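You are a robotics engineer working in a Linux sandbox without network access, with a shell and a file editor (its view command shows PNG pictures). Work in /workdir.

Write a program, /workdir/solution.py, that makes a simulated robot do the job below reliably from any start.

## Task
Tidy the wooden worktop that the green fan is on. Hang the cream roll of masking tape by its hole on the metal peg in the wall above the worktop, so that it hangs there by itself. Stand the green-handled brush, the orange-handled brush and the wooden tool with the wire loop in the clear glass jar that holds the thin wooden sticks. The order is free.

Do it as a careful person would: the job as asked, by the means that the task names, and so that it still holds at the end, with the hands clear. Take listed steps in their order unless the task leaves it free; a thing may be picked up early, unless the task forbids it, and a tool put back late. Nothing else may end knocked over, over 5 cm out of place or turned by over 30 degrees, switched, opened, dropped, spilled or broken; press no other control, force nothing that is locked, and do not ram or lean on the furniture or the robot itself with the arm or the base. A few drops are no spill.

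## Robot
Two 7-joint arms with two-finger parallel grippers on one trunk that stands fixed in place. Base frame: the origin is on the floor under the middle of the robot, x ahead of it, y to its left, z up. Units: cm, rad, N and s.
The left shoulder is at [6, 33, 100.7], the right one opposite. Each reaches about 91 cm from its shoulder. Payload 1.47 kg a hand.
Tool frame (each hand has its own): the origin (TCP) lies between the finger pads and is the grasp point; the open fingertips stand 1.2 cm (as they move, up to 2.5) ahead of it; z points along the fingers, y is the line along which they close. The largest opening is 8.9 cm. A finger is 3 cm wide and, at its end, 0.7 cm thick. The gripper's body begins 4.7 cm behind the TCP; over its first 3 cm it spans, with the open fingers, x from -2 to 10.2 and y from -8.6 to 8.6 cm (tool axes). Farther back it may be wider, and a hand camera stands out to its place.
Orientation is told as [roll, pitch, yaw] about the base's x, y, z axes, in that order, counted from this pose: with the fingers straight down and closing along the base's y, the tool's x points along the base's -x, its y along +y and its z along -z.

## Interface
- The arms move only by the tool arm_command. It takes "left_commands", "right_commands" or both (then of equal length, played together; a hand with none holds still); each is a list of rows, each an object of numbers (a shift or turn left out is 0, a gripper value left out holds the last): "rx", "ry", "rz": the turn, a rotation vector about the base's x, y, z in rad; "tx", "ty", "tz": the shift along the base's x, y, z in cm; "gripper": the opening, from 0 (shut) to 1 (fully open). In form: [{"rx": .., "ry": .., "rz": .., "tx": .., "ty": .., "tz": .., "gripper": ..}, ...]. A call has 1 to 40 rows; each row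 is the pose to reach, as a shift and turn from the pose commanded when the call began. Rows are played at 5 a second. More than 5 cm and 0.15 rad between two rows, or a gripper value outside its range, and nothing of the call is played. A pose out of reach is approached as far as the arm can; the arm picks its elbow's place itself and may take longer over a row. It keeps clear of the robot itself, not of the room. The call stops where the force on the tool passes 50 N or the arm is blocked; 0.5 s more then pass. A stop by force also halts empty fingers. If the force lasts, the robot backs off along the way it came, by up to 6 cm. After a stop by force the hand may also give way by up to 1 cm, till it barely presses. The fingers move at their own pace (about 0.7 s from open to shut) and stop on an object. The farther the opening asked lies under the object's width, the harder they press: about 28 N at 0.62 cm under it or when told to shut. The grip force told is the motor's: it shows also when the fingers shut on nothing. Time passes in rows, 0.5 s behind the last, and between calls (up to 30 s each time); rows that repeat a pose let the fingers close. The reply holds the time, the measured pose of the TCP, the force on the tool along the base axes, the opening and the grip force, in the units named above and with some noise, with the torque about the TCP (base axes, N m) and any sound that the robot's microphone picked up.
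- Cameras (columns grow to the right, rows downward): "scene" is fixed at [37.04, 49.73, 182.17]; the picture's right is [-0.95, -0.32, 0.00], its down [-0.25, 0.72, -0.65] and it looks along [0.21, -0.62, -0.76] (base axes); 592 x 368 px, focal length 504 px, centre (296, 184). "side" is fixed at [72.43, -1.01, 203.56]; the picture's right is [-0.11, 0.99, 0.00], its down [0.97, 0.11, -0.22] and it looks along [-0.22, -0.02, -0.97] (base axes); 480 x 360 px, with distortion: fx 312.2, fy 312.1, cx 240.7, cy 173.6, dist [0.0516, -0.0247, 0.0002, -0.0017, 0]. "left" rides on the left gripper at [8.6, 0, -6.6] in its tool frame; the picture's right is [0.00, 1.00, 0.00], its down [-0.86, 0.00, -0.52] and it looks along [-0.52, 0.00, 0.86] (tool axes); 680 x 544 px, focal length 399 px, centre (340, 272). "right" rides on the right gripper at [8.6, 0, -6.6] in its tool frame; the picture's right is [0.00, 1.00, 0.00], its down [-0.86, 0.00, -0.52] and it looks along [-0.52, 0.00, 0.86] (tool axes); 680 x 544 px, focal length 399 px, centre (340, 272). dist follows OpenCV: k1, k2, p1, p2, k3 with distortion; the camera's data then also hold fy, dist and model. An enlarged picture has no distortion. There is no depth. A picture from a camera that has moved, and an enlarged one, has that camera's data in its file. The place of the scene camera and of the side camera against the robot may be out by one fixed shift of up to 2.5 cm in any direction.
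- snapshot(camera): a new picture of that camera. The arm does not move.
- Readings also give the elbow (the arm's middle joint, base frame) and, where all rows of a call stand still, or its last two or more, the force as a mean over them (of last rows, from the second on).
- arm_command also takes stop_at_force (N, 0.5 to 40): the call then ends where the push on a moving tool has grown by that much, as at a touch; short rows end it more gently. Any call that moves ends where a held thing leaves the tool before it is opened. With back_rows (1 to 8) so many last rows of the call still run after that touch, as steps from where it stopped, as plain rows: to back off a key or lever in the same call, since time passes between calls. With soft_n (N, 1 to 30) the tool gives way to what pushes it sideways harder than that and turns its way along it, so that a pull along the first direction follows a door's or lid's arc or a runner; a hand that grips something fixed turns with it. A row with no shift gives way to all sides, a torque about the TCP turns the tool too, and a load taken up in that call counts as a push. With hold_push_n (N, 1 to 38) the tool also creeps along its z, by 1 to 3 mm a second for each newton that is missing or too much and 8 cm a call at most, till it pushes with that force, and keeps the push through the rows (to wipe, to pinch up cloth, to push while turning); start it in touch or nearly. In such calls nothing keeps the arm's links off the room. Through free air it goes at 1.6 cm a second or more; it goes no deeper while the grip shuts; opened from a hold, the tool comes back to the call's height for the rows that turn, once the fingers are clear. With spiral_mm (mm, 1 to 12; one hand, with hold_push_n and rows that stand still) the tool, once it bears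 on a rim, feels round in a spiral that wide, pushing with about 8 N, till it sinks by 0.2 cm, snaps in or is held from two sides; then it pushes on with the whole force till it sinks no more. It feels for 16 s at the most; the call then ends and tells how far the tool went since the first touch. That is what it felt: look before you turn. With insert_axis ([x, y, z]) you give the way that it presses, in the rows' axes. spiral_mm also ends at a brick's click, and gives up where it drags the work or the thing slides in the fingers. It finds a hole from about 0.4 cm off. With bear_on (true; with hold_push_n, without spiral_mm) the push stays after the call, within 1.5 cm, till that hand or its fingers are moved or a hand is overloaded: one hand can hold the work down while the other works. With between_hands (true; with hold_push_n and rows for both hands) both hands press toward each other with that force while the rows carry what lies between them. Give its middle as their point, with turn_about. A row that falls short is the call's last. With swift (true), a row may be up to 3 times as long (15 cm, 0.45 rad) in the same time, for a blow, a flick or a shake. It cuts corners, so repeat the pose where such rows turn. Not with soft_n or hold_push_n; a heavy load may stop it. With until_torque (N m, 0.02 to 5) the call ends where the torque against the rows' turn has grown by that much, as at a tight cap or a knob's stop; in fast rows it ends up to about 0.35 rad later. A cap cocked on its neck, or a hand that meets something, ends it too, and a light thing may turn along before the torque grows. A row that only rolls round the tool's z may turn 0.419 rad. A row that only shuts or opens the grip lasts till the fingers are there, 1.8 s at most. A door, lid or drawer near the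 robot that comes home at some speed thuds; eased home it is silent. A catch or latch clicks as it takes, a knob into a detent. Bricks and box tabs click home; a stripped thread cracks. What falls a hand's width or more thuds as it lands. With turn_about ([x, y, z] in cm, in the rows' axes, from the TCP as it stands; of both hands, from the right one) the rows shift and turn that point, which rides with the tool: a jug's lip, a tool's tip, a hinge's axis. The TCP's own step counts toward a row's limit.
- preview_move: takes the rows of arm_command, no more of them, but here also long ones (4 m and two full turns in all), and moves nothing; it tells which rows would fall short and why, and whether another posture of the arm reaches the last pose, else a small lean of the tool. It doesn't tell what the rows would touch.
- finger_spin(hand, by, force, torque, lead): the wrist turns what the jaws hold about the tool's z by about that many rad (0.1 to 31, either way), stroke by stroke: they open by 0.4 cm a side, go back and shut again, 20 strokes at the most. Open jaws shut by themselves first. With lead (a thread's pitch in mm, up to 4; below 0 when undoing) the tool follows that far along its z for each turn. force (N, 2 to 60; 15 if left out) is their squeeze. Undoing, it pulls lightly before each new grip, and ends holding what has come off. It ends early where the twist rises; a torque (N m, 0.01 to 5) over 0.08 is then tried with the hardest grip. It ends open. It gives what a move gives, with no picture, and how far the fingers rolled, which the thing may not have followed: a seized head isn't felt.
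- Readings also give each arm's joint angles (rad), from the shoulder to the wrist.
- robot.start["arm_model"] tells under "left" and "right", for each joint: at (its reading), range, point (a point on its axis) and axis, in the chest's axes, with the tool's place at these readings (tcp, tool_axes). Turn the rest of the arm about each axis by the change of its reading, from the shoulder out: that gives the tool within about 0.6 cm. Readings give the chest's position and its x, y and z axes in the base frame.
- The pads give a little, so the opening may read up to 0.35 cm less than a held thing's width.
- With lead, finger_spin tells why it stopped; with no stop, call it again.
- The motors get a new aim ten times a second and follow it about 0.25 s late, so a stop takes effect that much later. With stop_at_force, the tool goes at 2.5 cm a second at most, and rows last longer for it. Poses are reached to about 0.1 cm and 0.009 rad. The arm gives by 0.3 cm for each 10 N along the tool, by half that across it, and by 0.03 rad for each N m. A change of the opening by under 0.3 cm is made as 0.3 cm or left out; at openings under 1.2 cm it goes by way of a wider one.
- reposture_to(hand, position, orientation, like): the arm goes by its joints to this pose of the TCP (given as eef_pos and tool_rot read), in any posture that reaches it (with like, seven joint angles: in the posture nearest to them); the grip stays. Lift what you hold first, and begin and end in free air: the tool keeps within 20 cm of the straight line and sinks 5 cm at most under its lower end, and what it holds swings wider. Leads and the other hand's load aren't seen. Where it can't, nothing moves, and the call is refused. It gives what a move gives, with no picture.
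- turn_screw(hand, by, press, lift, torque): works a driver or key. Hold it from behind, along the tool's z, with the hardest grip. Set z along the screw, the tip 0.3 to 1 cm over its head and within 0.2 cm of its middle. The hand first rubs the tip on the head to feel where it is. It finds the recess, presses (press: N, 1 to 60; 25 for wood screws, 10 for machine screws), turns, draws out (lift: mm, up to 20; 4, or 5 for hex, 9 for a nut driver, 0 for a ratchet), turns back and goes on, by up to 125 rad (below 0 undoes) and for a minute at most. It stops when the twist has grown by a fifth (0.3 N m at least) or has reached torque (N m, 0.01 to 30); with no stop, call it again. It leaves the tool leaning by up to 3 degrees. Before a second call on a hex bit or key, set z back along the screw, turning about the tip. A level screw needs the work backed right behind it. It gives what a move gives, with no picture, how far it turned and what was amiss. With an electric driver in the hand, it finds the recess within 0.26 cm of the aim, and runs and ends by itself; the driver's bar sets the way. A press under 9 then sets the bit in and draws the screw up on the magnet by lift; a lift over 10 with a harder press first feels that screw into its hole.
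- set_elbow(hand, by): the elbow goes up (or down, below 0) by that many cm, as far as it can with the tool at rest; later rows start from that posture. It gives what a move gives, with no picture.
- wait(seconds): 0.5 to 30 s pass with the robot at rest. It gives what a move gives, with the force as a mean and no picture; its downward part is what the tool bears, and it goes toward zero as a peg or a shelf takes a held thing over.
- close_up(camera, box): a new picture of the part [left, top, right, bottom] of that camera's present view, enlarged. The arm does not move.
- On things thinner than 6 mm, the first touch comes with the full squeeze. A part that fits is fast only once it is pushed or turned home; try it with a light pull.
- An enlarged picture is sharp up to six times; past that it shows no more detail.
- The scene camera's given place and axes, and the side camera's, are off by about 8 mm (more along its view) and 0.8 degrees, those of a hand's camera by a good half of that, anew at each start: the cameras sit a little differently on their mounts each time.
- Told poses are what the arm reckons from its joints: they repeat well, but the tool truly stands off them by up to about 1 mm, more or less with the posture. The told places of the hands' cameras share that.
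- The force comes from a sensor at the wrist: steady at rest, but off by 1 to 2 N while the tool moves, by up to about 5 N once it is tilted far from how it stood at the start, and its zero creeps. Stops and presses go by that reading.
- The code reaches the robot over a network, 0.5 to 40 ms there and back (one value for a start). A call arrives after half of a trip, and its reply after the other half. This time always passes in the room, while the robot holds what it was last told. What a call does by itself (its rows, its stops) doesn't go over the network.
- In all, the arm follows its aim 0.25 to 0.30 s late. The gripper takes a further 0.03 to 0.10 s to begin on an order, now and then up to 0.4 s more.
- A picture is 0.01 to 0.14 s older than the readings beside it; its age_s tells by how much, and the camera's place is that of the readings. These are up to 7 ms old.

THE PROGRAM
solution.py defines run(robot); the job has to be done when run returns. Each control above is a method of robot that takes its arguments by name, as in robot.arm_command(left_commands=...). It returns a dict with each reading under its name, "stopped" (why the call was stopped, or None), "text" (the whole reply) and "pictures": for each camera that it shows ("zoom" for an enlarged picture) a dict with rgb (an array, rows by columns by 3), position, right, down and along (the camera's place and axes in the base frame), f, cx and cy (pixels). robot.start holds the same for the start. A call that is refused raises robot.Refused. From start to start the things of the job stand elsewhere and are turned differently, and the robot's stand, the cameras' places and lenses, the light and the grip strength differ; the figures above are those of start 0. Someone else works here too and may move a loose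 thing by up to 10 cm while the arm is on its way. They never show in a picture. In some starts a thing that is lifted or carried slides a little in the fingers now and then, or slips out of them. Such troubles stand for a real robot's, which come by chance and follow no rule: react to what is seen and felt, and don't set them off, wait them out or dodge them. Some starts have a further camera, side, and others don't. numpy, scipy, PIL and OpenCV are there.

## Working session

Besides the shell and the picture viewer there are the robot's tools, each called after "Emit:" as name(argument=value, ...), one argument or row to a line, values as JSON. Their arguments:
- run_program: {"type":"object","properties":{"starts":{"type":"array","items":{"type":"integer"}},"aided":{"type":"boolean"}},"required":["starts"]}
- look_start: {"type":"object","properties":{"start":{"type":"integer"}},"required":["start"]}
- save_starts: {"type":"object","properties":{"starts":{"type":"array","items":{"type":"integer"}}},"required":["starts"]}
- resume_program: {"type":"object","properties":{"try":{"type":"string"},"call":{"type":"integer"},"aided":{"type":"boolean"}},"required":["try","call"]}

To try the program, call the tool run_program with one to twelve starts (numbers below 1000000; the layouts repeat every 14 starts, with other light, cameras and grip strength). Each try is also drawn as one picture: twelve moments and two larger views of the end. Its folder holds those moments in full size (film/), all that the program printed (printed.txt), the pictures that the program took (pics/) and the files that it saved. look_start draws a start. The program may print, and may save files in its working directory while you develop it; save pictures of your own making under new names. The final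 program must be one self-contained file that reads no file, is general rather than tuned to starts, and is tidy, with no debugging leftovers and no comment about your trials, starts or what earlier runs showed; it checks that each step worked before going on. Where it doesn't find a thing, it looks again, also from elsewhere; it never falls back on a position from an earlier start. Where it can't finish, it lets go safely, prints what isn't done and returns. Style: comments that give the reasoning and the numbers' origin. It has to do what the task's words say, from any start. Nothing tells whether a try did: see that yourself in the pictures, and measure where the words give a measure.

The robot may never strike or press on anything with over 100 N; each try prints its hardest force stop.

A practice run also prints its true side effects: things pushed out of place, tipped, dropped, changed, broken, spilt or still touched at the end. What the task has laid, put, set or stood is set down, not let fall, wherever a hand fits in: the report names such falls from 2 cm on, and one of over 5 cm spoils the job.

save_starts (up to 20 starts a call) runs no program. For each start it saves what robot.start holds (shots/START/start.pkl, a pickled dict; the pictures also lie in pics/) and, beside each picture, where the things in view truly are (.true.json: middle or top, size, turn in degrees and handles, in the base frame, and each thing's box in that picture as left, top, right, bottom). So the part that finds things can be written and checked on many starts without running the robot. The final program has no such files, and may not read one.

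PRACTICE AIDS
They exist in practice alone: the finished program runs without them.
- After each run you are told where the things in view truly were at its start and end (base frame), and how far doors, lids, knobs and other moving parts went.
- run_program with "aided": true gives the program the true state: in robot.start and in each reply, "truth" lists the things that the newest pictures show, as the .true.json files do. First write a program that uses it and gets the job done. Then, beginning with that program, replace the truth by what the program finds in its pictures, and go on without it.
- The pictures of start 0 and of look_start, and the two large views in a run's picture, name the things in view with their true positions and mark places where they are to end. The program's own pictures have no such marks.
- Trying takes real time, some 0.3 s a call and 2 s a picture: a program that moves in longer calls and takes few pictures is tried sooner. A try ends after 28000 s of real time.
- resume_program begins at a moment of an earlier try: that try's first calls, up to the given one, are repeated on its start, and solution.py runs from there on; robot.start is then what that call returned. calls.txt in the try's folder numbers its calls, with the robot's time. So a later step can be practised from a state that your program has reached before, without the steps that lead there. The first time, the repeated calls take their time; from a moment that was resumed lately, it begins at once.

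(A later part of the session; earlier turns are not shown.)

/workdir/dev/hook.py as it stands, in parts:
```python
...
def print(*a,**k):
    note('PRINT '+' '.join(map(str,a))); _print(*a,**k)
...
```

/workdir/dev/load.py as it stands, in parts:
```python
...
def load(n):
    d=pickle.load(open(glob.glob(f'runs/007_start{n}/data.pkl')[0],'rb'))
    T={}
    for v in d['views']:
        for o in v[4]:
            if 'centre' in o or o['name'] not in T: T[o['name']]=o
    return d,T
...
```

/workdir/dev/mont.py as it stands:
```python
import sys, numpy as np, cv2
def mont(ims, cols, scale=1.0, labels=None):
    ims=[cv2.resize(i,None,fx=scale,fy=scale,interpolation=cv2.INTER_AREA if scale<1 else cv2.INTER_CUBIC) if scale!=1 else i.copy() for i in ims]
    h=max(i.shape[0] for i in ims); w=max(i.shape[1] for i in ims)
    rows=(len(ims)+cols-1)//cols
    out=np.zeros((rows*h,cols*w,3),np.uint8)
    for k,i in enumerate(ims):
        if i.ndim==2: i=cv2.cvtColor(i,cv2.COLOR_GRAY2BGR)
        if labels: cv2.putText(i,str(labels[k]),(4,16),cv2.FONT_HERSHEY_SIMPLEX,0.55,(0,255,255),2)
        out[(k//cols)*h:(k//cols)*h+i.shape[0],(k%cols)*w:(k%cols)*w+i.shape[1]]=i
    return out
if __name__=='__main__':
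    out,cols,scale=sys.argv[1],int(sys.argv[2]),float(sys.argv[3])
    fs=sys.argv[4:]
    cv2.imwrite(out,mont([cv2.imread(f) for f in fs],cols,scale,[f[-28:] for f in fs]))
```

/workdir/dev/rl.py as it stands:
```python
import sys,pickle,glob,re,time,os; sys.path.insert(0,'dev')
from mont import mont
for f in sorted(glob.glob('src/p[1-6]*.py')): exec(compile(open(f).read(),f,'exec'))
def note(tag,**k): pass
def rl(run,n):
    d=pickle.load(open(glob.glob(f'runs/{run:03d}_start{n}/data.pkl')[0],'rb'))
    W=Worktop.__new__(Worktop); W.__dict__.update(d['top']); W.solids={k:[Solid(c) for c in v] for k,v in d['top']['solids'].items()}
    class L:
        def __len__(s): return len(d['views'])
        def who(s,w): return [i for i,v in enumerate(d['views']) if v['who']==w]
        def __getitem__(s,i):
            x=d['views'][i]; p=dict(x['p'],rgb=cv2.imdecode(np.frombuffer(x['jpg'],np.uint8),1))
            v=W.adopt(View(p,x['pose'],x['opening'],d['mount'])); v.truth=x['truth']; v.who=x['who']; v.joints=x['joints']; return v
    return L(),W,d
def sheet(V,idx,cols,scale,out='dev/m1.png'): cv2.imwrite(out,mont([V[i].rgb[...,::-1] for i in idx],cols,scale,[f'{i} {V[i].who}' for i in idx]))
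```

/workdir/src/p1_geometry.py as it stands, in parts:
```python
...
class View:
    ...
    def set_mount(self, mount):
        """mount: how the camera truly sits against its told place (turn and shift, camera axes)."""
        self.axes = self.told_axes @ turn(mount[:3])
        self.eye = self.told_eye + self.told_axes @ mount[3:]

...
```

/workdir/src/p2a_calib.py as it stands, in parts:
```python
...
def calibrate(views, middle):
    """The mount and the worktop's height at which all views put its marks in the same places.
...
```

Emit:
run_program(
  starts=[57,59,61,65,63,52],
  aided=true,
)

```text
start 57: the program ran to its end; ended at 533 s after 290 calls; force stops 0; side effects: none; picture: runs/013_start57/film.png
truly, at the start (base frame, cm): masking tape roll middle [53.8, -22.0, 87.9], turned -90.0 degrees; wall peg top [81.5, 5.0, 127.5], turned -90.0 degrees; worn green brush middle [47.1, 6.1, 87.3], turned 144.0 degrees; stick jar top [49.8, -41.0, 87.5], turned -90.0 degrees; worn orange brush middle [34.9, -13.6, 87.3], turned 7.0 degrees; wire loop tool middle [59.6, -38.8, 87.4], turned 110.0 degrees; tap spout middle [71.7, 42.5, 113.0], turned to 0.0 degrees (shut 0.0, open 60.0)
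truly, at the end (base frame, cm): masking tape roll middle [81.9, 4.9, 123.4], turned -84.0 degrees; wall peg top [81.5, 5.0, 127.5], turned -90.0 degrees; worn green brush middle [51.5, -41.4, 95.2], turned 113.0 degrees; stick jar top [49.8, -41.0, 87.5], turned -90.0 degrees; worn orange brush middle [51.0, -40.9, 95.1], turned 118.0 degrees; wire loop tool middle [50.2, -40.9, 92.9], turned -61.0 degrees; fan rotor middle [67.8, -5.0, 100.5], turned to -0.0 degrees (shut 0.0, open 360.0); wooden dowel middle [48.6, -41.4, 94.5], turned -163.0 degrees; wooden dowel middle [49.0, -41.7, 94.4], turned -160.0 degrees; wooden dowel middle [49.3, -42.7, 95.0], turned -157.0 degrees; wooden dowel middle [50.2, -42.2, 94.4], turned -35.0 degrees; tap spout middle [71.7, 42.5, 113.0], turned to 0.0 degrees (shut 0.0, open 60.0); stick jar middle [49.8, -41.0, 92.3], turned -90.0 degrees; small drying fan middle [68.0, -5.0, 98.0], turned -90.0 degrees; small rings drawer middle [70.5, -29.7, 93.6], slid to 0.0 (shut 0.0, open 8.5); dial middle [37.0, -43.0, 91.8], turned to 0.0 degrees (shut 0.0, open 355.0)
truly, parts that move: tap spout turns from 0 (shut) to 60 (open) degrees: 0 at the start, 0 to 0 on the way, 0 at the end; fan rotor turns from 0 (shut) to 360 (open) degrees: -0 at the start, -0 to -0 on the way, -0 at the end; fan switch slides from 0 (shut) to 14 (open) mm: 0 at the start, 0 to 0 on the way, 0 at the end; small rings drawer slides from 0 (shut) to 85 (open) mm: 0 at the start, 0 to 0 on the way, 0 at the end; dial turns from 0 (shut) to 355 (open) degrees: 0 at the start, 0 to 0 on the way, 0 at the end; small beads drawer slides from 0 (shut) to 85 (open) mm: 0 at the start, 0 to 0 on the way, 0 at the end; small bells drawer slides from 0 (shut)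 to 85 (open) mm: 0 at the start, 0 to 0 on the way, 0 at the end; small hooks drawer slides from 0 (shut) to 85 (open) mm: 0 at the start, 0 to 0 on the way, 0 at the end

start 59: the program ran to its end; ended at 709 s after 367 calls; force stops 0; side effects: none; picture: runs/013_start59/film.png
truly, at the start (base frame, cm): masking tape roll middle [53.8, -22.0, 87.9], turned -90.0 degrees; wall peg top [81.5, 5.0, 127.5], turned -90.0 degrees; worn green brush middle [36.4, 6.2, 87.3], turned -177.0 degrees; stick jar top [49.8, -41.0, 87.5], turned -90.0 degrees; worn orange brush middle [64.1, 7.6, 87.3], turned 168.0 degrees; wire loop tool middle [59.2, -37.9, 87.4], turned 70.0 degrees; tap spout middle [71.7, 42.5, 113.0], turned to 0.0 degrees (shut 0.0, open 60.0)
truly, at the end (base frame, cm): masking tape roll middle [81.2, 4.9, 123.5], turned -90.0 degrees; wall peg top [81.5, 5.0, 127.5], turned -90.0 degrees; worn green brush middle [49.8, -41.7, 94.9], turned 79.0 degrees; stick jar top [49.8, -41.0, 87.5], turned -90.0 degrees; worn orange brush middle [49.2, -41.3, 95.0], turned 74.0 degrees; wire loop tool middle [50.7, -41.0, 93.0], turned -97.0 degrees; tap spout middle [71.7, 42.5, 113.0], turned to 0.0 degrees (shut 0.0, open 60.0); fan rotor middle [67.8, -5.0, 100.5], turned to -0.0 degrees (shut 0.0, open 360.0); wooden dowel middle [48.7, -41.3, 94.4], turned -161.0 degrees; wooden dowel middle [49.1, -41.6, 94.3], turned -159.0 degrees; wooden dowel middle [49.3, -42.6, 95.0], turned -156.0 degrees; wooden dowel middle [50.2, -42.2, 94.4], turned -37.0 degrees; stick jar middle [49.8, -41.0, 92.3], turned -90.0 degrees; small drying fan middle [68.0, -5.0, 98.0], turned -90.0 degrees; small rings drawer middle [70.5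, -29.7, 93.6], slid to 0.0 (shut 0.0, open 8.5); dial middle [37.0, -43.0, 91.8], turned to 0.0 degrees (shut 0.0, open 355.0)
truly, parts that move: tap spout turns from 0 (shut) to 60 (open) degrees: 0 at the start, 0 to 0 on the way, 0 at the end; fan rotor turns from 0 (shut) to 360 (open) degrees: -0 at the start, -0 to -0 on the way, -0 at the end; fan switch slides from 0 (shut) to 14 (open) mm: 0 at the start, 0 to 0 on the way, 0 at the end; dial turns from 0 (shut) to 355 (open) degrees: 0 at the start, 0 to 0 on the way, 0 at the end; small rings drawer slides from 0 (shut) to 85 (open) mm: 0 at the start, 0 to 0 on the way, 0 at the end; small beads drawer slides from 0 (shut) to 85 (open) mm: 0 at the start, 0 to 0 on the way, 0 at the end; small bells drawer slides from 0 (shut) to 85 (open) mm: 0 at the start, 0 to 0 on the way, 0 at the end; small hooks drawer slides from 0 (shut) to 85 (open) mm: 0 at the start, 0 to 0 on the way, 0 at the end
Setback with the roll of tape: stopped in row 8 (right hand): the held thing left the tool; the commanded pose is now the measured one

start 61: the program ran to its end; ended at 927 s after 514 calls; force stops 0; side effects: none; picture: runs/013_start61/film.png
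truly, at the start (base frame, cm): masking tape roll middle [53.8, -32.0, 87.9], turned -90.0 degrees; wall peg top [81.5, -5.0, 127.5], turned -90.0 degrees; worn green brush middle [42.4, -24.8, 87.3], turned 90.0 degrees; stick jar top [49.8, -51.0, 87.5], turned -90.0 degrees; worn orange brush middle [54.6, -2.8, 87.3], turned 8.0 degrees; wire loop tool middle [57.8, -46.1, 87.4], turned -90.0 degrees; tap spout middle [71.7, 32.5, 113.0], turned to 0.0 degrees (shut 0.0, open 60.0)
truly, at the end (base frame, cm): masking tape roll middle [81.8, -5.0, 123.5], turned -84.0 degrees; wall peg top [81.5, -5.0, 127.5], turned -90.0 degrees; worn green brush middle [50.0, -51.9, 94.8], turned 88.0 degrees; stick jar top [49.8, -51.0, 87.5], turned -90.0 degrees; worn orange brush middle [50.3, -51.3, 95.1], turned 82.0 degrees; wire loop tool middle [51.1, -51.2, 93.1], turned -82.0 degrees; tap spout middle [71.7, 32.5, 113.0], turned to 0.0 degrees (shut 0.0, open 60.0); fan rotor middle [67.8, -15.0, 100.5], turned to -0.0 degrees (shut 0.0, open 360.0); wooden dowel middle [48.7, -51.3, 94.4], turned -166.0 degrees; wooden dowel middle [49.0, -51.7, 94.4], turned -163.0 degrees; wooden dowel middle [49.3, -52.7, 95.0], turned -158.0 degrees; wooden dowel middle [50.1, -52.3, 94.4], turned -34.0 degrees; stick jar middle [49.8, -51.0, 92.3], turned -90.0 degrees; small drying fan middle [68.0, -15.0, 98.0], turned -90.0 degrees; small rings drawer middle [70.5, -39.7, 93.6], slid to 0.0 (shut 0.0, open 8.5); dial middle [37.0, -53.0, 91.8], turned to 0.0 degrees (shut 0.0, open 355.0)
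truly, parts that move: tap spout turns from 0 (shut) to 60 (open) degrees: 0 at the start, 0 to 0 on the way, 0 at the end; fan rotor turns from 0 (shut) to 360 (open) degrees: -0 at the start, -0 to -0 on the way, -0 at the end; fan switch slides from 0 (shut) to 14 (open) mm: 0 at the start, 0 to 0 on the way, 0 at the end; dial turns from 0 (shut) to 355 (open) degrees: 0 at the start, 0 to 0 on the way, 0 at the end; small rings drawer slides from 0 (shut) to 85 (open) mm: 0 at the start, 0 to 0 on the way, 0 at the end; small beads drawer slides from 0 (shut) to 85 (open) mm: 0 at the start, 0 to 0 on the way, 0 at the end; small bells drawer slides from 0 (shut) to 85 (open) mm: 0 at the start, 0 to 0 on the way, 0 at the end; small hooks drawer slides from 0 (shut) to 85 (open) mm: 0 at the start, 0 to 0 on the way, 0 at the end
Setback with the roll of tape: stopped in row 13 (right hand): the held thing left the tool; the commanded pose is now the measured one
Setback with the wire loop tool: the wire loop tool is not seen in the jar
Setback with the wire loop tool: the wire loop tool is no longer near where it was seen
Setback with the wire loop tool: the hand cannot get at the wire loop tool
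Setback with the wire loop tool: the arm fell short of its pose
Setback with the green brush: the arm fell short of its pose
Setback with the wire loop tool: the arm fell short of its pose
Setback with the green brush: the arm fell short of its pose
Not done: the wire loop tool is not in its place.
Not done: the green brush is not in its place.

start 65: the program ran to its end; ended at 974 s after 555 calls; force stops 0; side effects: none; picture: runs/013_start65/film.png
truly, at the start (base frame, cm): masking tape roll middle [53.8, -22.0, 87.9], turned -90.0 degrees; wall peg top [81.5, 5.0, 127.5], turned -90.0 degrees; worn green brush middle [36.5, -9.6, 87.3], turned -173.0 degrees; stick jar top [49.8, -41.0, 87.5], turned -90.0 degrees; worn orange brush middle [54.7, -5.1, 87.3], turned 77.0 degrees; wire loop tool middle [55.8, -32.9, 87.4], turned 18.0 degrees; tap spout middle [71.7, 42.5, 113.0], turned to 0.0 degrees (shut 0.0, open 60.0)
truly, at the end (base frame, cm): masking tape roll middle [82.0, 5.0, 123.4], turned -87.0 degrees; wall peg top [81.5, 5.0, 127.5], turned -90.0 degrees; worn green brush middle [50.1, -41.8, 94.8], turned 97.0 degrees; stick jar top [49.8, -41.0, 87.5], turned -90.0 degrees; worn orange brush middle [50.5, -41.1, 95.1], turned 101.0 degrees; wire loop tool middle [51.0, -40.9, 93.0], turned -83.0 degrees; tap spout middle [71.7, 42.5, 113.0], turned to 0.0 degrees (shut 0.0, open 60.0); fan rotor middle [67.8, -5.0, 100.5], turned to -0.0 degrees (shut 0.0, open 360.0); wooden dowel middle [48.6, -41.3, 94.4], turned -161.0 degrees; wooden dowel middle [49.0, -41.6, 94.4], turned -159.0 degrees; wooden dowel middle [49.3, -42.7, 95.0], turned -156.0 degrees; wooden dowel middle [50.1, -42.2, 94.4], turned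 -37.0 degrees; stick jar middle [49.8, -41.0, 92.3], turned -90.0 degrees; small drying fan middle [68.0, -5.0, 98.0], turned -90.0 degrees; small rings drawer middle [70.5, -29.7, 93.6], slid to 0.0 (shut 0.0, open 8.5); dial middle [37.0, -43.0, 91.8], turned to 0.0 degrees (shut 0.0, open 355.0)
truly, parts that move: tap spout turns from 0 (shut) to 60 (open) degrees: 0 at the start, 0 to 0 on the way, 0 at the end; fan rotor turns from 0 (shut) to 360 (open) degrees: -0 at the start, -0 to -0 on the way, -0 at the end; fan switch slides from 0 (shut) to 14 (open) mm: 0 at the start, 0 to 0 on the way, 0 at the end; dial turns from 0 (shut) to 355 (open) degrees: 0 at the start, 0 to 0 on the way, 0 at the end; small rings drawer slides from 0 (shut) to 85 (open) mm: 0 at the start, 0 to 0 on the way, 0 at the end; small beads drawer slides from 0 (shut) to 85 (open) mm: 0 at the start, 0 to 0 on the way, 0 at the end; small bells drawer slides from 0 (shut) to 85 (open) mm: 0 at the start, 0 to 0 on the way, 0 at the end; small hooks drawer slides from 0 (shut) to 85 (open) mm: 0 at the start, 0 to 0 on the way, 0 at the end
Setback with the roll of tape: stopped in row 12 (right hand): the held thing left the tool; the commanded pose is now the measured one
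Setback with the roll of tape: stopped in row 6 (right hand): the held thing left the tool; the commanded pose is now the measured one
Setback with the wire loop tool: the hand cannot get at the wire loop tool
Setback with the wire loop tool: the hand cannot get at the wire loop tool
Setback with the wire loop tool: the hand cannot get at the wire loop tool
Setback with the wire loop tool: the hand cannot get at the wire loop tool
Setback with the wire loop tool: the hand cannot get at the wire loop tool
Not done: the wire loop tool is not in its place.

start 63: the program ran to its end; ended at 668 s after 357 calls; force stops 0; side effects: none; picture: runs/013_start63/film.png
truly, at the start (base frame, cm): masking tape roll middle [48.8, -27.0, 87.9], turned -90.0 degrees; wall peg top [76.5, 0.0, 127.5], turned -90.0 degrees; worn green brush middle [49.1, -9.0, 87.3], turned 133.0 degrees; stick jar top [44.8, -46.0, 87.5], turned -90.0 degrees; worn orange brush middle [40.0, 1.0, 87.3], turned 170.0 degrees; wire loop tool middle [60.9, -23.1, 87.4], turned -21.0 degrees; tap spout middle [66.7, 37.5, 113.0], turned to 0.0 degrees (shut 0.0, open 60.0)
truly, at the end (base frame, cm): masking tape roll middle [76.3, 0.0, 123.5], turned -97.0 degrees; wall peg top [76.5, 0.0, 127.5], turned -90.0 degrees; worn green brush middle [44.6, -46.1, 95.1], turned 69.0 degrees; stick jar top [44.8, -46.0, 87.5], turned -90.0 degrees; worn orange brush middle [45.3, -46.0, 95.2], turned 74.0 degrees; wire loop tool middle [45.6, -46.2, 93.0], turned -68.0 degrees; tap spout middle [66.7, 37.5, 113.0], turned to 0.0 degrees (shut 0.0, open 60.0); fan rotor middle [62.8, -10.0, 100.5], turned to -0.0 degrees (shut 0.0, open 360.0); wooden dowel middle [43.6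, -46.5, 94.5], turned -166.0 degrees; wooden dowel middle [44.0, -46.7, 94.4], turned -163.0 degrees; wooden dowel middle [44.3, -47.7, 95.0], turned -159.0 degrees; wooden dowel middle [45.1, -47.3, 94.4], turned -33.0 degrees; stick jar middle [44.8, -46.0, 92.3], turned -90.0 degrees; small drying fan middle [63.0, -10.0, 98.0], turned -90.0 degrees; small rings drawer middle [65.5, -34.7, 93.6], slid to 0.0 (shut 0.0, open 8.5); dial middle [32.0, -48.0, 91.8], turned to 0.0 degrees (shut 0.0, open 355.0)
truly, parts that move: tap spout turns from 0 (shut) to 60 (open) degrees: 0 at the start, 0 to 0 on the way, 0 at the end; fan rotor turns from 0 (shut) to 360 (open) degrees: -0 at the start, -0 to -0 on the way, -0 at the end; dial turns from 0 (shut) to 355 (open) degrees: 0 at the start, 0 to 0 on the way, 0 at the end; small rings drawer slides from 0 (shut) to 85 (open) mm: 0 at the start, 0 to 0 on the way, 0 at the end; fan switch slides from 0 (shut) to 14 (open) mm: 0 at the start, 0 to 0 on the way, 0 at the end; small beads drawer slides from 0 (shut) to 85 (open) mm: 0 at the start, 0 to 0 on the way, 0 at the end; small bells drawer slides from 0 (shut) to 85 (open) mm: 0 at the start, 0 to 0 on the way, 0 at the end; small hooks drawer slides from 0 (shut) to 85 (open) mm: 0 at the start, 0 to 0 on the way, 0 at the end
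Setback with the roll of tape: the roll is no longer where it was seen

start 52: the program ran to its end; ended at 1053 s after 600 calls; force stops 0; side effects: none; picture: runs/013_start52/film.png
truly, at the start (base frame, cm): masking tape roll middle [58.8, -22.0, 87.9], turned -90.0 degrees; wall peg top [86.5, 5.0, 127.5], turned -90.0 degrees; worn green brush middle [58.1, -4.6, 87.3], turned 71.0 degrees; stick jar top [54.8, -41.0, 87.5], turned -90.0 degrees; worn orange brush middle [41.3, -4.6, 87.3], turned 79.0 degrees; wire loop tool middle [62.5, -32.4, 87.4], turned -36.0 degrees; tap spout middle [76.7, 42.5, 113.0], turned to 0.0 degrees (shut 0.0, open 60.0)
truly, at the end (base frame, cm): masking tape roll middle [58.8, -22.0, 87.9], turned -90.0 degrees; wall peg top [86.5, 5.0, 127.5], turned -90.0 degrees; worn green brush middle [55.2, -41.9, 95.1], turned 89.0 degrees; stick jar top [54.8, -41.0, 87.5], turned -90.0 degrees; worn orange brush middle [54.5, -41.5, 95.0], turned 70.0 degrees; wire loop tool middle [56.1, -41.0, 93.1], turned -84.0 degrees; tap spout middle [76.7, 42.5, 113.0], turned to 0.0 degrees (shut 0.0, open 60.0); fan rotor middle [72.8, -5.0, 100.5], turned to -0.0 degrees (shut 0.0, open 360.0); wooden dowel middle [53.7, -41.3, 94.5], turned -167.0 degrees; wooden dowel middle [54.0, -41.6, 94.3], turned -165.0 degrees; wooden dowel middle [54.3, -42.7, 95.0], turned -157.0 degrees; wooden dowel middle [55.1, -42.3, 94.4], turned -36.0 degrees; stick jar middle [54.8, -41.0, 92.3], turned -90.0 degrees; small drying fan middle [73.0, -5.0, 98.0], turned -90.0 degrees; small rings drawer middle [75.5, -29.7, 93.6], slid to 0.0 (shut 0.0, open 8.5); dial middle [42.0, -43.0, 91.8], turned to 0.0 degrees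 (shut 0.0, open 355.0)
truly, parts that move: tap spout turns from 0 (shut) to 60 (open) degrees: 0 at the start, 0 to 0 on the way, 0 at the end; fan rotor turns from 0 (shut) to 360 (open) degrees: -0 at the start, -0 to -0 on the way, -0 at the end; fan switch slides from 0 (shut) to 14 (open) mm: 0 at the start, 0 to 0 on the way, 0 at the end; dial turns from 0 (shut) to 355 (open) degrees: 0 at the start, 0 to 0 on the way, 0 at the end; small rings drawer slides from 0 (shut) to 85 (open) mm: 0 at the start, 0 to 0 on the way, 0 at the end; small beads drawer slides from 0 (shut) to 85 (open) mm: 0 at the start, 0 to 0 on the way, 0 at the end; small bells drawer slides from 0 (shut) to 85 (open) mm: 0 at the start, 0 to 0 on the way, 0 at the end; small hooks drawer slides from 0 (shut) to 85 (open) mm: 0 at the start, 0 to 0 on the way, 0 at the end
Setback with the roll of tape: the roll is no longer where it was seen
Setback with the roll of tape: the roll is no longer where it was seen
Setback with the wire loop tool: the wire loop tool is not seen in the jar
Setback with the roll of tape: the roll is no longer where it was seen
Setback with the wire loop tool: the wire loop tool is not seen in the jar
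Setback with the roll of tape: the roll is no longer where it was seen
Setback with the wire loop tool: the wire loop tool is not seen in the jar
Setback with the roll of tape: the roll is no longer where it was seen
Setback with the wire loop tool: the wire loop tool is not seen in the jar
Setback with the roll of tape: the roll is no longer where it was seen
Setback with the wire loop tool: the wire loop tool is not seen in the jar
Not done: the roll of tape is not in its place.
Not done: the wire loop tool is not in its place.
```

```bash
cd /workdir; for n in 59 61 65; do echo "== $n"; sed 's/ j=.*//' runs/013_start$n/log.txt | grep -n -i "roll\|survey\|STOP" | cut -c1-210 | head -24; done; for n in 63 52; do echo "== $n"; sed 's/ j=.*//' runs/013_start$n/log.txt | grep -i "roll" | cut -c1-170 | head -9; done
```

```text
== 59
9:   34 c24 v6 survey: roll=[53.76,-22.05,87.06] jar=[49.76,-41.05,87.06] js=0.34 wire=[57.24,-43.48,87.51] gree=[28.45,5.76,87.35] oran=[56.45,9.14,87.35]
13:   82 c44 v11 roll look: roll=[53.81,-22.1,87.06] s=0.67
14:   86 c46 v12 roll look: roll=[53.81,-22.1,87.06] s=0.41
16:   90 c49 v13    truth in hand roll: at=[-0.1,-4.4,1.95] yaw=-89.00 tilt=0
17:   90 c49 v13 roll held: s=0.42 xz=[-0.29,2.17] tip=-1.48 k=0.91 w=0.85
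18:   90 c51 v13 STOP: why=stopped in row 8 (right hand): the held thing left the tool; the commanded pose is now the measured one text=clock: 93.0
27:   93 c51 v13 PRINT Setback with the roll of tape: stopped in row 8 (right hand): the held thing left the tool; the commanded pose is now the measured one: 
28:   93 c52 v14    truth moved roll: to=[53.6,-22.2,88.0] by=[0.0,-0.1,-2.4] yaw=-96.00 tilt=0
37:  127 c74 v19 survey: roll=[53.56,-22.2,87.06] jar=[49.81,-41.0,87.06] js=0.30 wire=[57.23,-43.43,87.51] gree=[28.44,5.76,87.35] oran=[56.44,9.15,87.35]
143:  521 c275 v62    truth moved roll: to=[55.8,-16.4,87.9] by=[2.2,5.8,0.0] yaw=-94.00 tilt=0
144:  521 c275 v62 roll look: roll=[55.86,-16.45,87.06] s=0.50
145:  528 c279 v63 roll look: roll=[55.86,-16.4,87.06] s=0.64
146:  531 c281 v64 roll look: roll=[55.91,-16.4,87.06] s=0.40
148:  535 c284 v65    truth in hand roll: at=[-0.18,-4.41,1.93] yaw=-93.00 tilt=0
149:  535 c284 v65 roll held: s=0.37 xz=[-0.33,2.12] tip=-1.72 k=0.91 w=0.85
150:  543 c288 v66    truth in hand roll: at=[-0.11,-4.42,1.9] yaw=-90.00 tilt=88
151:  543 c288 v66 roll held: s=0.41 xz=[-0.2,2.18] tip=-1.16 k=0.90 w=0.85
152:  555 c291 v66 roll lowered: by=[-0.05,0.04,2.48] touched=True F=[0.9,1.3,3.6] w=0.85
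153:  573 c300 v67    truth moved roll: to=[81.2,4.9,123.5] by=[7.8,0.0,-2.7] yaw=-90.00 tilt=85
154:  573 c300 v67 roll hangs: s=0.77 at=[-3.19,-0.2,0.45,-0.04]
170:  644 c334 v75 roll hangs: s=0.77 at=[-3.21,-0.22,0.49,-0.04]
== 61
9:   35 c24 v6 survey: roll=[53.77,-32.04,87.0] jar=[49.92,-50.94,87.0] js=0.36 wire=[57.83,-40.53,87.45] gree=[42.41,-16.84,87.29] oran=[62.49,-1.83,87.29]
13:   82 c44 v11 roll look: roll=[53.62,-31.99,87.0] s=0.69
14:   86 c46 v12 roll look: roll=[53.67,-31.99,87.0] s=0.52
16:   89 c49 v13    truth in hand roll: at=[-0.08,-4.37,1.76] yaw=-90.00 tilt=0
17:   89 c49 v13 roll held: s=0.36 xz=[-0.47,2.06] tip=-1.85 k=0.88 w=0.84
18:   89 c51 v13 STOP: why=stopped in row 13 (right hand): the held thing left the tool; the commanded pose is now the measured one text=clock: 93.5
27:   94 c51 v13 PRINT Setback with the roll of tape: stopped in row 13 (right hand): the held thing left the tool; the commanded pose is now the measured one: 
28:   94 c52 v14    truth moved roll: to=[56.5,-30.3,88.0] by=[2.9,1.9,-2.5] yaw=-97.00 tilt=0
39:  130 c76 v19 survey: roll=[56.52,-30.29,87.0] jar=[49.82,-50.94,87.0] js=0.28 wire=[57.77,-40.49,87.45] gree=[42.44,-16.86,87.29] oran=[62.55,-1.81,87.29]
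142:  461 c255 v58 roll look: roll=[56.42,-30.24,87.0] s=0.68
143:  465 c257 v59 roll look: roll=[56.37,-30.24,87.0] s=0.54
145:  468 c260 v60    truth in hand roll: at=[0.08,-4.35,1.9] yaw=-98.00 tilt=0
146:  468 c260 v60 roll held: s=0.39 xz=[-0.3,2.23] tip=-1.83 k=0.89 w=0.84
147:  476 c264 v61    truth in hand roll: at=[0.17,-4.34,1.48] yaw=-88.00 tilt=88
148:  476 c264 v61 roll held: s=0.39 xz=[0.15,1.6] tip=0.30 k=0.89 w=0.84
149:  488 c267 v61 roll lowered: by=[-0.04,0.04,2.59] touched=True F=[0.2,-0.6,1.4] w=0.84
152:  508 c277 v62    truth moved roll: to=[81.8,-5.0,123.5] by=[9.2,0.1,-3.1] yaw=-84.00 tilt=85
153:  508 c277 v62 roll hangs: s=0.77 at=[-2.3,-0.06,0.39,-0.04]
175:  586 c320 v72 survey: roll=None jar=[49.77,-50.99,87.0] js=0.27 wire=[41.06,3.07,87.45]
180:  613 c331 v75 roll hangs: s=0.77 at=[-2.3,-0.07,0.38,-0.04]
195:  668 c368 v85 survey: roll=None jar=[49.77,-50.94,87.0] js=0.24 wire=[73.86,-19.38,87.45]
200:  695 c379 v88 roll hangs: s=0.77 at=[-2.34,-0.06,0.41,-0.05]
213:  751 c416 v98 survey: roll=None jar=[49.82,-50.99,87.0] js=0.26 wire=[80.64,-23.35,87.45]
218:  779 c427 v101 roll hangs: s=0.77 at=[-2.32,-0.06,0.38,-0.04]
== 65
9:   33 c24 v6 survey: roll=[53.78,-21.8,86.98] jar=[49.88,-40.85,86.98] js=0.36 wire=[50.44,-34.65,87.43] gree=[28.51,-10.43,87.27] oran=[56.35,2.96,87.27]
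13:   81 c44 v11 roll look: roll=[53.73,-21.8,86.98] s=0.69
14:   85 c46 v12 roll look: roll=[53.68,-21.8,86.98] s=0.42
16:   88 c49 v13    truth in hand roll: at=[-0.05,-4.3,1.79] yaw=-89.00 tilt=0
17:   88 c49 v13 roll held: s=0.39 xz=[-0.36,2.04] tip=-1.53 k=0.91 w=0.83
18:   88 c51 v13 STOP: why=stopped in row 12 (right hand): the held thing left the tool; the commanded pose is now the measured one text=clock: 92.0
27:   92 c51 v13 PRINT Setback with the roll of tape: stopped in row 12 (right hand): the held thing left the tool; the commanded pose is now the measured one: 
28:   92 c52 v14    truth moved roll: to=[55.0,-20.7,88.0] by=[1.4,1.3,-2.5] yaw=-92.00 tilt=0
37:  125 c74 v19 survey: roll=[54.98,-20.55,86.98] jar=[49.83,-40.85,86.98] js=0.29 wire=[50.43,-34.68,87.43] gree=[28.5,-10.45,87.27] oran=[56.36,2.97,87.27]
151:  502 c275 v60 roll look: roll=[54.93,-20.5,86.98] s=0.69
152:  506 c277 v61 roll look: roll=[54.93,-20.5,86.98] s=0.42
154:  509 c280 v62    truth in hand roll: at=[0.09,-4.34,1.85] yaw=-91.00 tilt=0
155:  509 c280 v62 roll held: s=0.37 xz=[-0.39,2.18] tip=-2.02 k=0.92 w=0.83
156:  509 c282 v62 STOP: why=stopped in row 6 (right hand): the held thing left the tool; the commanded pose is now the measured one text=clock: 511.5
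165:  512 c282 v62 PRINT Setback with the roll of tape: stopped in row 6 (right hand): the held thing left the tool; the commanded pose is now the measured one: 
166:  512 c283 v63    truth moved roll: to=[54.8,-20.9,88.0] by=[-0.1,-0.2,-2.5] yaw=-100.00 tilt=0
173:  543 c304 v68 survey: roll=[54.78,-20.7,86.98] jar=[49.83,-40.9,86.98] js=0.25 wire=[73.79,-9.07,87.43]
184:  596 c337 v78 survey: roll=[54.78,-20.7,86.98] jar=[49.83,-40.9,86.98] js=0.26 wire=[73.78,-9.0,87.43]
189:  623 c349 v81 roll look: roll=[54.73,-20.7,86.98] s=0.69
190:  627 c351 v82 roll look: roll=[54.68,-20.7,86.98] s=0.42
192:  630 c354 v83    truth in hand roll: at=[0.21,-4.29,1.76] yaw=-101.00 tilt=0
193:  630 c354 v83 roll held: s=0.39 xz=[-0.39,2.42] tip=-0.75 k=0.95 w=0.81
194:  638 c358 v84    truth in hand roll: at=[0.08,-4.11,1.99] yaw=-90.00 tilt=90
195:  638 c358 v84 roll held: s=0.41 xz=[0.06,1.86] tip=0.81 k=0.89 w=0.81
== 63
   34 c24 v6 survey: roll=[48.67,-27.0,87.24] jar=[44.77,-45.8,87.24] js=0.33 wire=[55.36,-21.25,87.69] gree=[43.52,-3.38,87.53] oran=[32.06,2.17,87.53]
   83 c45 v11    truth moved roll: to=[41.9,-30.9,87.9] by=[-6.9,-3.9,0.0] yaw=-91.00 tilt=0
   83 c45 v11 roll look: roll=[42.57,-31.15,87.24] s=0.56
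   93 c50 v12 roll look: roll=[42.37,-30.95,87.24] s=0.61
   97 c52 v13 roll look: roll=[42.52,-30.55,87.24] s=0.27
   97 c52 v13 PRINT Setback with the roll of tape: the roll is no longer where it was seen: 
  135 c76 v19 survey: roll=[41.82,-30.9,87.24] jar=[44.77,-45.8,87.24] js=0.28 wire=[55.3,-21.21,87.69] gree=[43.51,-3.4,87.53] oran=[32.02,2.17,87.53]
  535 c289 v62 roll look: roll=[42.17,-30.45,87.24] s=0.62
  541 c293 v63 roll look: roll=[42.32,-30.55,87.24] s=0.58
== 52
   29 c23 v6 survey: roll=[58.59,-21.88,86.96] jar=[54.64,-40.73,86.96] js=0.35 wire=[57.65,-29.0,87.41] gree=[60.45,3.02,87.25] oran=[42.78,3.33,87.25]
   76 c43 v11 roll look: roll=[58.64,-21.88,86.96] s=0.64
   80 c45 v12 roll look: roll=[58.79,-21.83,86.96] s=0.30
   80 c45 v12 PRINT Setback with the roll of tape: the roll is no longer where it was seen: 
  112 c67 v18 survey: roll=[58.59,-21.88,86.96] jar=[54.59,-40.73,86.96] js=0.31 wire=[57.56,-28.98,87.41] gree=[60.44,3.0,87.25] oran=[42.77,3.36,87.25]
  398 c229 v55 roll look: roll=[58.64,-21.83,86.96] s=0.65
  402 c231 v56 roll look: roll=[58.74,-21.83,86.96] s=0.30
  402 c231 v56 PRINT Setback with the roll of tape: the roll is no longer where it was seen: 
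  433 c252 v62 survey: roll=[58.59,-21.83,86.96] jar=[54.64,-40.73,86.96] js=0.26 gree=[64.25,-49.04,87.25]
```

```bash
cd /workdir && for n in 59 61 65; do echo "== $n"; grep -A8 "STOP" runs/013_start$n/log.txt | grep -i "right_eef\|sound\|thud"; done; sed -n 48,54p runs/013_start59/calls.txt | cut -c1-400; for n in 57 59 61 65 63 52; do echo "== $n"; sed 's/ j=.*//' runs/013_start$n/log.txt | grep  "tool held\|est in\|truth in hand [glo]\|jar side\|inserted" | cut -c1-130 | sed 's/^ *[0-9]* c[0-9]* //' | head -18; done | head -60
```

```text
== 59
== 61
== 65
48 89.8 s arm_command
49 89.8 s snapshot
50 90.9 s preview_move
51 93.0 s arm_command
52 93.0 s snapshot
53 93.1 s preview_move
54 96.7 s arm_command
== 57
v21    truth in hand loop: at=[0.51,-0.09,3.24] yaw=-148.00 tilt=1
v25    truth in hand loop: at=[0.65,0.03,4.81] yaw=-108.00 tilt=84
v25 tool held: gain=0.46 start=-0.40 end=-0.10 skew=0.23 step=0.16
v25    est in hand: at=[0.61,0.06,4.76] w=0.72
v26    truth in hand loop: at=[0.65,0.03,4.81] yaw=-108.00 tilt=84
v26 jar side: s=0.56 d=[0.1,-0.15,0.0]
v27    truth in hand loop: at=[0.7,-0.01,4.83] yaw=-101.00 tilt=85
v27 inserted: side=80.00 touched=False foot=[0.36,1.72,3.39] depth=9.09
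v28    truth in hand loop: at=[0.64,0.0,4.85] yaw=-106.00 tilt=85
v28 jar side: s=0.43 d=[0.1,-0.05,0.0]
v35    truth in hand green: at=[-0.54,0.01,2.25] yaw=-39.00 tilt=1
v39    truth in hand green: at=[1.43,0.03,6.2] yaw=79.00 tilt=87
v39 tool held: gain=0.63 start=-0.05 end=-0.10 skew=-0.00 step=0.59
v39    est in hand: at=[1.35,0.0,6.22] w=0.60
v40    truth in hand green: at=[1.43,0.03,6.2] yaw=76.00 tilt=87
v40 jar side: s=0.45 d=[0.1,-0.1,0.0]
v41    truth in hand green: at=[1.48,0.04,6.13] yaw=65.00 tilt=86
v41 inserted: side=70.00 touched=True foot=[0.63,1.7,0.38] depth=12.40
== 59
v25    truth in hand loop: at=[-2.3,-0.06,1.3] yaw=163.00 tilt=5
v29    truth in hand loop: at=[0.58,0.04,4.72] yaw=-105.00 tilt=85
v29 tool held: gain=0.49 start=-0.30 end=-0.05 skew=0.23 step=0.18
v29    est in hand: at=[0.57,0.06,4.73] w=0.72
v30    truth in hand loop: at=[0.58,0.04,4.72] yaw=-105.00 tilt=85
v30 jar side: s=0.55 d=[0.05,-0.15,0.0]
v31    truth in hand loop: at=[0.58,-0.0,4.72] yaw=-105.00 tilt=85
v31 inserted: side=80.00 touched=False foot=[0.39,1.73,3.45] depth=9.05
v32    truth in hand loop: at=[0.54,0.0,4.65] yaw=-105.00 tilt=85
v32 jar side: s=0.45 d=[0.05,-0.05,0.0]
v39    truth in hand green: at=[-0.53,0.05,2.21] yaw=-18.00 tilt=1
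v43    truth in hand green: at=[1.39,0.07,6.29] yaw=65.00 tilt=88
v43 tool held: gain=0.63 start=-0.05 end=-0.25 skew=0.19 step=0.62
v43    est in hand: at=[1.4,0.07,6.37] w=0.55
v44    truth in hand green: at=[1.39,0.07,6.29] yaw=65.00 tilt=88
v44 jar side: s=0.45 d=[0.1,-0.1,0.0]
v45    truth in hand green: at=[1.38,0.1,6.26] yaw=68.00 tilt=86
v45 inserted: side=80.00 touched=True foot=[0.34,1.69,0.35] depth=12.40
== 61
v25    truth in hand loop: at=[-0.4,-0.03,3.08] yaw=-97.00 tilt=5
v29    truth in hand loop: at=[0.67,0.03,4.97] yaw=-105.00 tilt=84
v29 tool held: gain=0.49 start=-0.50 end=-0.30 skew=0.14 step=0.16
v29    est in hand: at=[0.7,0.04,4.94] w=0.67
v30    truth in hand loop: at=[0.67,0.03,4.97] yaw=-105.00 tilt=84
v30 jar side: s=0.54 d=[0.0,-0.15,0.0]
v31    truth in hand loop: at=[0.71,0.03,5.29] yaw=-101.00 tilt=82
v31 inserted: side=80.00 touched=False foot=[0.33,1.72,3.2] depth=9.32
v32    truth in hand loop: at=[0.67,-0.01,5.21] yaw=-103.00 tilt=82
v32 jar side: s=0.44 d=[0.0,-0.15,0.0]
v39    truth in hand green: at=[-0.55,-0.03,2.21] yaw=58.00 tilt=0
v43    truth in hand green: at=[1.39,0.01,6.22] yaw=65.00 tilt=86
v43 tool held: gain=0.63 start=-0.05 end=-0.20 skew=0.06 step=0.63
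v43    est in hand: at=[1.38,0.02,6.32] w=0.61
v44    truth in hand green: at=[1.39,0.01,6.22] yaw=65.00 tilt=86
v44 jar side: s=0.48 d=[0.05,-0.05,0.0]
v45    truth in hand green: at=[1.49,0.03,6.27] yaw=65.00 tilt=86
v45 inserted: side=70.00 touched=True foot=[0.57,1.59,0.42] depth=12.40
== 65
v27    truth in hand loop: at=[-3.43,-0.09,0.04] yaw=178.00 tilt=3
v31    truth in hand loop: at=[0.44,0.15,4.72] yaw=-109.00 tilt=85
```

```bash
cd /workdir && for n in 57 59 61 65 63 52; do echo "== $n"; grep "stands" runs/013_start$n/log.txt | sed 's/.* v\([0-9]*\) stands: s=/\1/' | tr '\n' ' ' | cut -c1-700; echo; done; python - <<'EOF'
import pickle,numpy as np
for n in (57,59,61,65,63,52):
    d=pickle.load(open(f'runs/013_start{n}/data.pkl','rb')); print(n,np.round(d['mount'],3),round(d['top']['z'],2),d['top']['low'].round(1),d['top']['high'].round(1),d['peg'].round(2))
EOF
```

```text
== 57
29[0.52,0.21,0.23] 43[0.67,0.37,0.22] 57[0.68,0.24,0.55] 59[0.72,0.24,0.55] 60[0.69,0.24,0.54] 61[0.66,0.17,0.49] 62[0.32,0.39,0.44] 63[0.69,0.24,0.54] 

== 59
33[0.46,0.24,0.22] 47[0.25,0.42,0.21] 61[0.21,0.3,0.46] 68[0.2,0.29,0.45] 69[0.18,0.14,0.55] 70[0.33,0.41,0.51] 71[0.21,0.28,0.45] 72[0.16,0.14,0.6] 73[0.32,0.42,0.53] 74[0.2,0.31,0.45] 76[0.21,0.26,0.46] 77[0.17,0.15,0.58] 78[0.32,0.41,0.51] 79[0.2,0.29,0.44] 80[0.18,0.14,0.57] 81[0.31,0.43,0.53] 82[0.2,0.31,0.41] 

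== 61
33[0.46,0.22,0.2] 47[0.2,0.44,0.19] 57[0.21,0.45,0.51] 63[0.18,0.48,0.53] 64[0.26,0.61,0.44] 65[0.23,0.26,0.44] 66[0.22,0.61,0.57] 73[0.19,0.48,0.5] 74[0.21,0.49,0.5] 86[0.19,0.5,0.5] 87[0.2,0.49,0.49] 99[0.19,0.48,0.51] 100[0.2,0.45,0.5] 111[0.21,0.48,0.5] 122[0.2,0.45,0.5] 

== 65
35[0.42,0.22,0.21] 49[0.29,0.42,0.2] 59[0.25,0.45,0.56] 79[0.24,0.45,0.59] 80[0.25,0.45,0.59] 96[0.25,0.45,0.59] 97[0.24,0.46,0.6] 109[0.25,0.46,0.6] 110[0.25,0.45,0.6] 122[0.24,0.46,0.56] 123[0.25,0.45,0.55] 135[0.25,0.44,0.58] 136[0.25,0.46,0.55] 

== 63
33[0.41,0.2,0.23] 47[0.29,0.49,0.22] 61[0.24,0.56,0.49] 68[0.23,0.57,0.49] 69[0.54,0.5,0.26] 70[0.23,0.56,0.5] 71[0.22,0.56,0.5] 73[0.23,0.57,0.5] 74[0.54,0.49,0.25] 75[0.22,0.55,0.5] 76[0.23,0.57,0.51] 

== 52
34[0.35,0.2,0.19] 44[0.23,0.46,0.18] 54[0.22,0.31,0.34] 63[0.26,0.32,0.34] 64[0.19,0.2,0.46] 65[0.25,0.4,0.53] 66[0.16,0.21,0.51] 73[0.25,0.32,0.38] 74[0.26,0.3,0.35] 83[0.25,0.33,0.39] 84[0.19,0.21,0.48] 85[0.23,0.37,0.51] 86[0.16,0.26,0.53] 93[0.21,0.32,0.39] 94[0.26,0.31,0.36] 103[0.21,0.33,0.38] 104[0.19,0.22,0.48] 105[0.26,0.39,0.52] 106[0.15,0.23,0.54] 113[0.24,0.32,0.36] 114[0.26,0.31,0.38] 123[0.24,0.3,0.38] 124[0.18,0.21,0.46] 125[0.25,0.4,0.52] 126[0.15,0.25,0.55] 133[0.22,0.32,0.39] 134[0.22,0.32,0.39] 143[0.24,0.31,0.38] 144[0.18,0.21,0.45] 145[0.22,0.37,0.54] 146[0.15,0.26,0.54] 153[0.25,0.32,0.37] 154[0.25,0.33,0.38] 

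57 [-0.001 -0.     0.006 -0.092 -0.193 -0.026] 87.09 [ 26.9 -49.1] [84.4 10.7] [ 85.17   4.98 127.02]
59 [ 0.01  -0.006  0.008 -0.069 -0.237  0.457] 87.06 [ 27.  -49.2] [84.5 10.6] [ 85.3    5.05 126.94]
61 [ 0.006  0.001 -0.001 -0.103 -0.101 -0.644] 87.0 [ 26.8 -59.2] [84.5  0.8] [ 85.1   -4.89 127.07]
65 [-0.002  0.002 -0.001  0.06  -0.222  0.15 ] 86.98 [ 26.8 -49.1] [84.3 10.9] [ 85.17   5.36 127.01]
63 [-0.017 -0.003  0.001  0.052  0.102  0.883] 87.24 [ 22.1 -54.1] [78.5  5.4] [ 80.09  -0.19 126.95]
52 [ 2.00e-03  4.00e-03 -1.00e-03 -6.90e-02  2.90e-02  1.48e+00] 86.96 [ 31.9 -48.9] [89.2 10.8] [ 89.96   5.16 126.89]
```

```bash
cd /workdir && cat > dev/t_cal.py <<'EOF'
exec(open('dev/rl.py').read())
for n in (63,52,61):
    V,W,d=rl(13,n)
    print(n,[(i,V[i].who) for i in range(0,1)], 'stored',np.round(d['mount'],3),round(W.z,2))
    base=list(range(7)); mid=W.middle
    for name,idx in (('survey',base),('+tool looks',base+V.who('look_at_tool')[:4]),('+hover',base+V.who('roll_in_place')[:1]),('+both',base+V.who('look_at_tool')[:4]+V.who('roll_in_place')[:1]+V.who('tool_in_place')[1:3])):
        vs=[V[i] for i in idx]
        for v in vs: v.set_mount(np.zeros(6))
        r=calibrate(vs,mid); print('  ',name,np.round(r[0],3),round(r[1],2),len(r[2]))
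V,W,d=rl(13,63); sheet(V,list(range(7))+[11,12,13],5,0.45)
EOF
python dev/t_cal.py
```

```text
63 [(0, 'find_worktop')] stored [-0.017 -0.003  0.001  0.052  0.102  0.883] 87.24
   survey [-0.017 -0.003  0.001  0.047  0.105  0.882] 87.24 5467
   +tool looks [-0.017 -0.004  0.003  0.111  0.139  0.492] 87.33 8529
   +hover [-0.016 -0.003  0.001  0.047  0.138  0.88 ] 87.23 5447
   +both [-0.016 -0.003  0.003  0.074  0.192  0.482] 87.31 8572
52 [(0, 'find_worktop')] stored [ 2.00e-03  4.00e-03 -1.00e-03 -6.90e-02  2.90e-02  1.48e+00] 86.96
   survey [ 2.000e-03  4.000e-03 -1.000e-03 -7.600e-02  3.500e-02  1.467e+00] 86.96 1875
   +tool looks [ 0.004  0.005 -0.002 -0.113  0.155  1.382] 87.02 6835
   +hover [ 2.000e-03  4.000e-03 -1.000e-03 -6.000e-02  4.900e-02  1.493e+00] 86.95 1953
   +both [ 0.003  0.004 -0.003 -0.054  0.117  1.351] 87.04 7795
61 [(0, 'find_worktop')] stored [ 0.006  0.001 -0.001 -0.103 -0.101 -0.644] 87.0
   survey [ 0.006  0.001 -0.001 -0.1   -0.107 -0.652] 87.0 3020
   +tool looks [ 0.005  0.002 -0.001 -0.148 -0.145 -0.697] 87.03 7298
   +hover [ 0.005  0.002 -0.002 -0.124 -0.14  -0.678] 87.03 3122
   +both [ 0.005  0.002 -0.002 -0.133 -0.143 -0.71 ] 87.05 8861
```

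View /workdir/dev/m1.png

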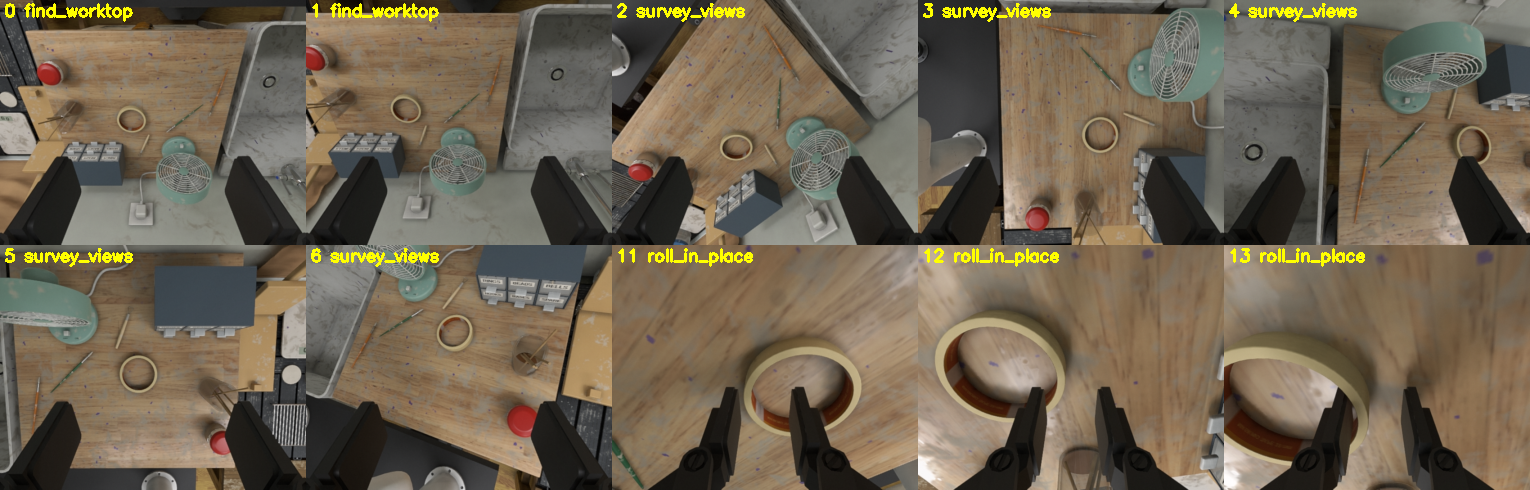

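```bash
cd /workdir && for n in 57 59 61 65 63 52; do f=$(ls runs/013_start$n/pics/*right*.json | grep -v true | head -1); echo $n $(python -c "
import json,sys; j=json.load(open('$f')); print({k:v for k,v in j.items() if k not in ('position','right','down','along')})"); done; for n in $(seq 0 19); do python -c "
import pickle; p=pickle.load(open('shots/$n/start.pkl','rb'))['pictures']['right']; print($n,p['rgb'].shape,{k:v for k,v in p.items() if k not in ('position','right','down','along','rgb')})"; done
```

```text
57 {'f': 399.1, 'cx': 340.0, 'cy': 272.0, 'age_s': 0.026}
59 {'f': 399.1, 'cx': 340.0, 'cy': 272.0, 'age_s': 0.032}
61 {'f': 399.1, 'cx': 340.0, 'cy': 272.0, 'age_s': 0.045}
65 {'f': 399.1, 'cx': 340.0, 'cy': 272.0, 'age_s': 0.123}
63 {'f': 399.1, 'cx': 340.0, 'cy': 272.0, 'age_s': 0.123}
52 {'f': 399.1, 'cx': 340.0, 'cy': 272.0, 'age_s': 0.117}
0 (544, 680, 3) {'f': 399.1, 'cx': 340.0, 'cy': 272.0, 'age_s': 0.016}
1 (544, 680, 3) {'f': 399.1, 'cx': 340.0, 'cy': 272.0, 'age_s': 0.118}
2 (544, 680, 3) {'f': 399.1, 'cx': 340.0, 'cy': 272.0, 'age_s': 0.041}
3 (544, 680, 3) {'f': 399.1, 'cx': 340.0, 'cy': 272.0, 'age_s': 0.095}
4 (544, 680, 3) {'f': 399.1, 'cx': 340.0, 'cy': 272.0, 'age_s': 0.027}
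5 (544, 680, 3) {'f': 399.1, 'cx': 340.0, 'cy': 272.0, 'age_s': 0.026}
6 (544, 680, 3) {'f': 399.1, 'cx': 340.0, 'cy': 272.0, 'age_s': 0.027}
7 (544, 680, 3) {'f': 399.1, 'cx': 340.0, 'cy': 272.0, 'age_s': 0.027}
8 (544, 680, 3) {'f': 399.1, 'cx': 340.0, 'cy': 272.0, 'age_s': 0.026}
9 (544, 680, 3) {'f': 399.1, 'cx': 340.0, 'cy': 272.0, 'age_s': 0.031}
10 (544, 680, 3) {'f': 399.1, 'cx': 340.0, 'cy': 272.0, 'age_s': 0.113}
11 (544, 680, 3) {'f': 399.1, 'cx': 340.0, 'cy': 272.0, 'age_s': 0.05}
12 (544, 680, 3) {'f': 399.1, 'cx': 340.0, 'cy': 272.0, 'age_s': 0.109}
13 (544, 680, 3) {'f': 399.1, 'cx': 340.0, 'cy': 272.0, 'age_s': 0.046}
14 (544, 680, 3) {'f': 399.1, 'cx': 340.0, 'cy': 272.0, 'age_s': 0.096}
15 (544, 680, 3) {'f': 399.1, 'cx': 340.0, 'cy': 272.0, 'age_s': 0.043}
16 (544, 680, 3) {'f': 399.1, 'cx': 340.0, 'cy': 272.0, 'age_s': 0.031}
17 (544, 680, 3) {'f': 399.1, 'cx': 340.0, 'cy': 272.0, 'age_s': 0.027}
18 (544, 680, 3) {'f': 399.1, 'cx': 340.0, 'cy': 272.0, 'age_s': 0.02}
19 (544, 680, 3) {'f': 399.1, 'cx': 340.0, 'cy': 272.0, 'age_s': 0.038}
```

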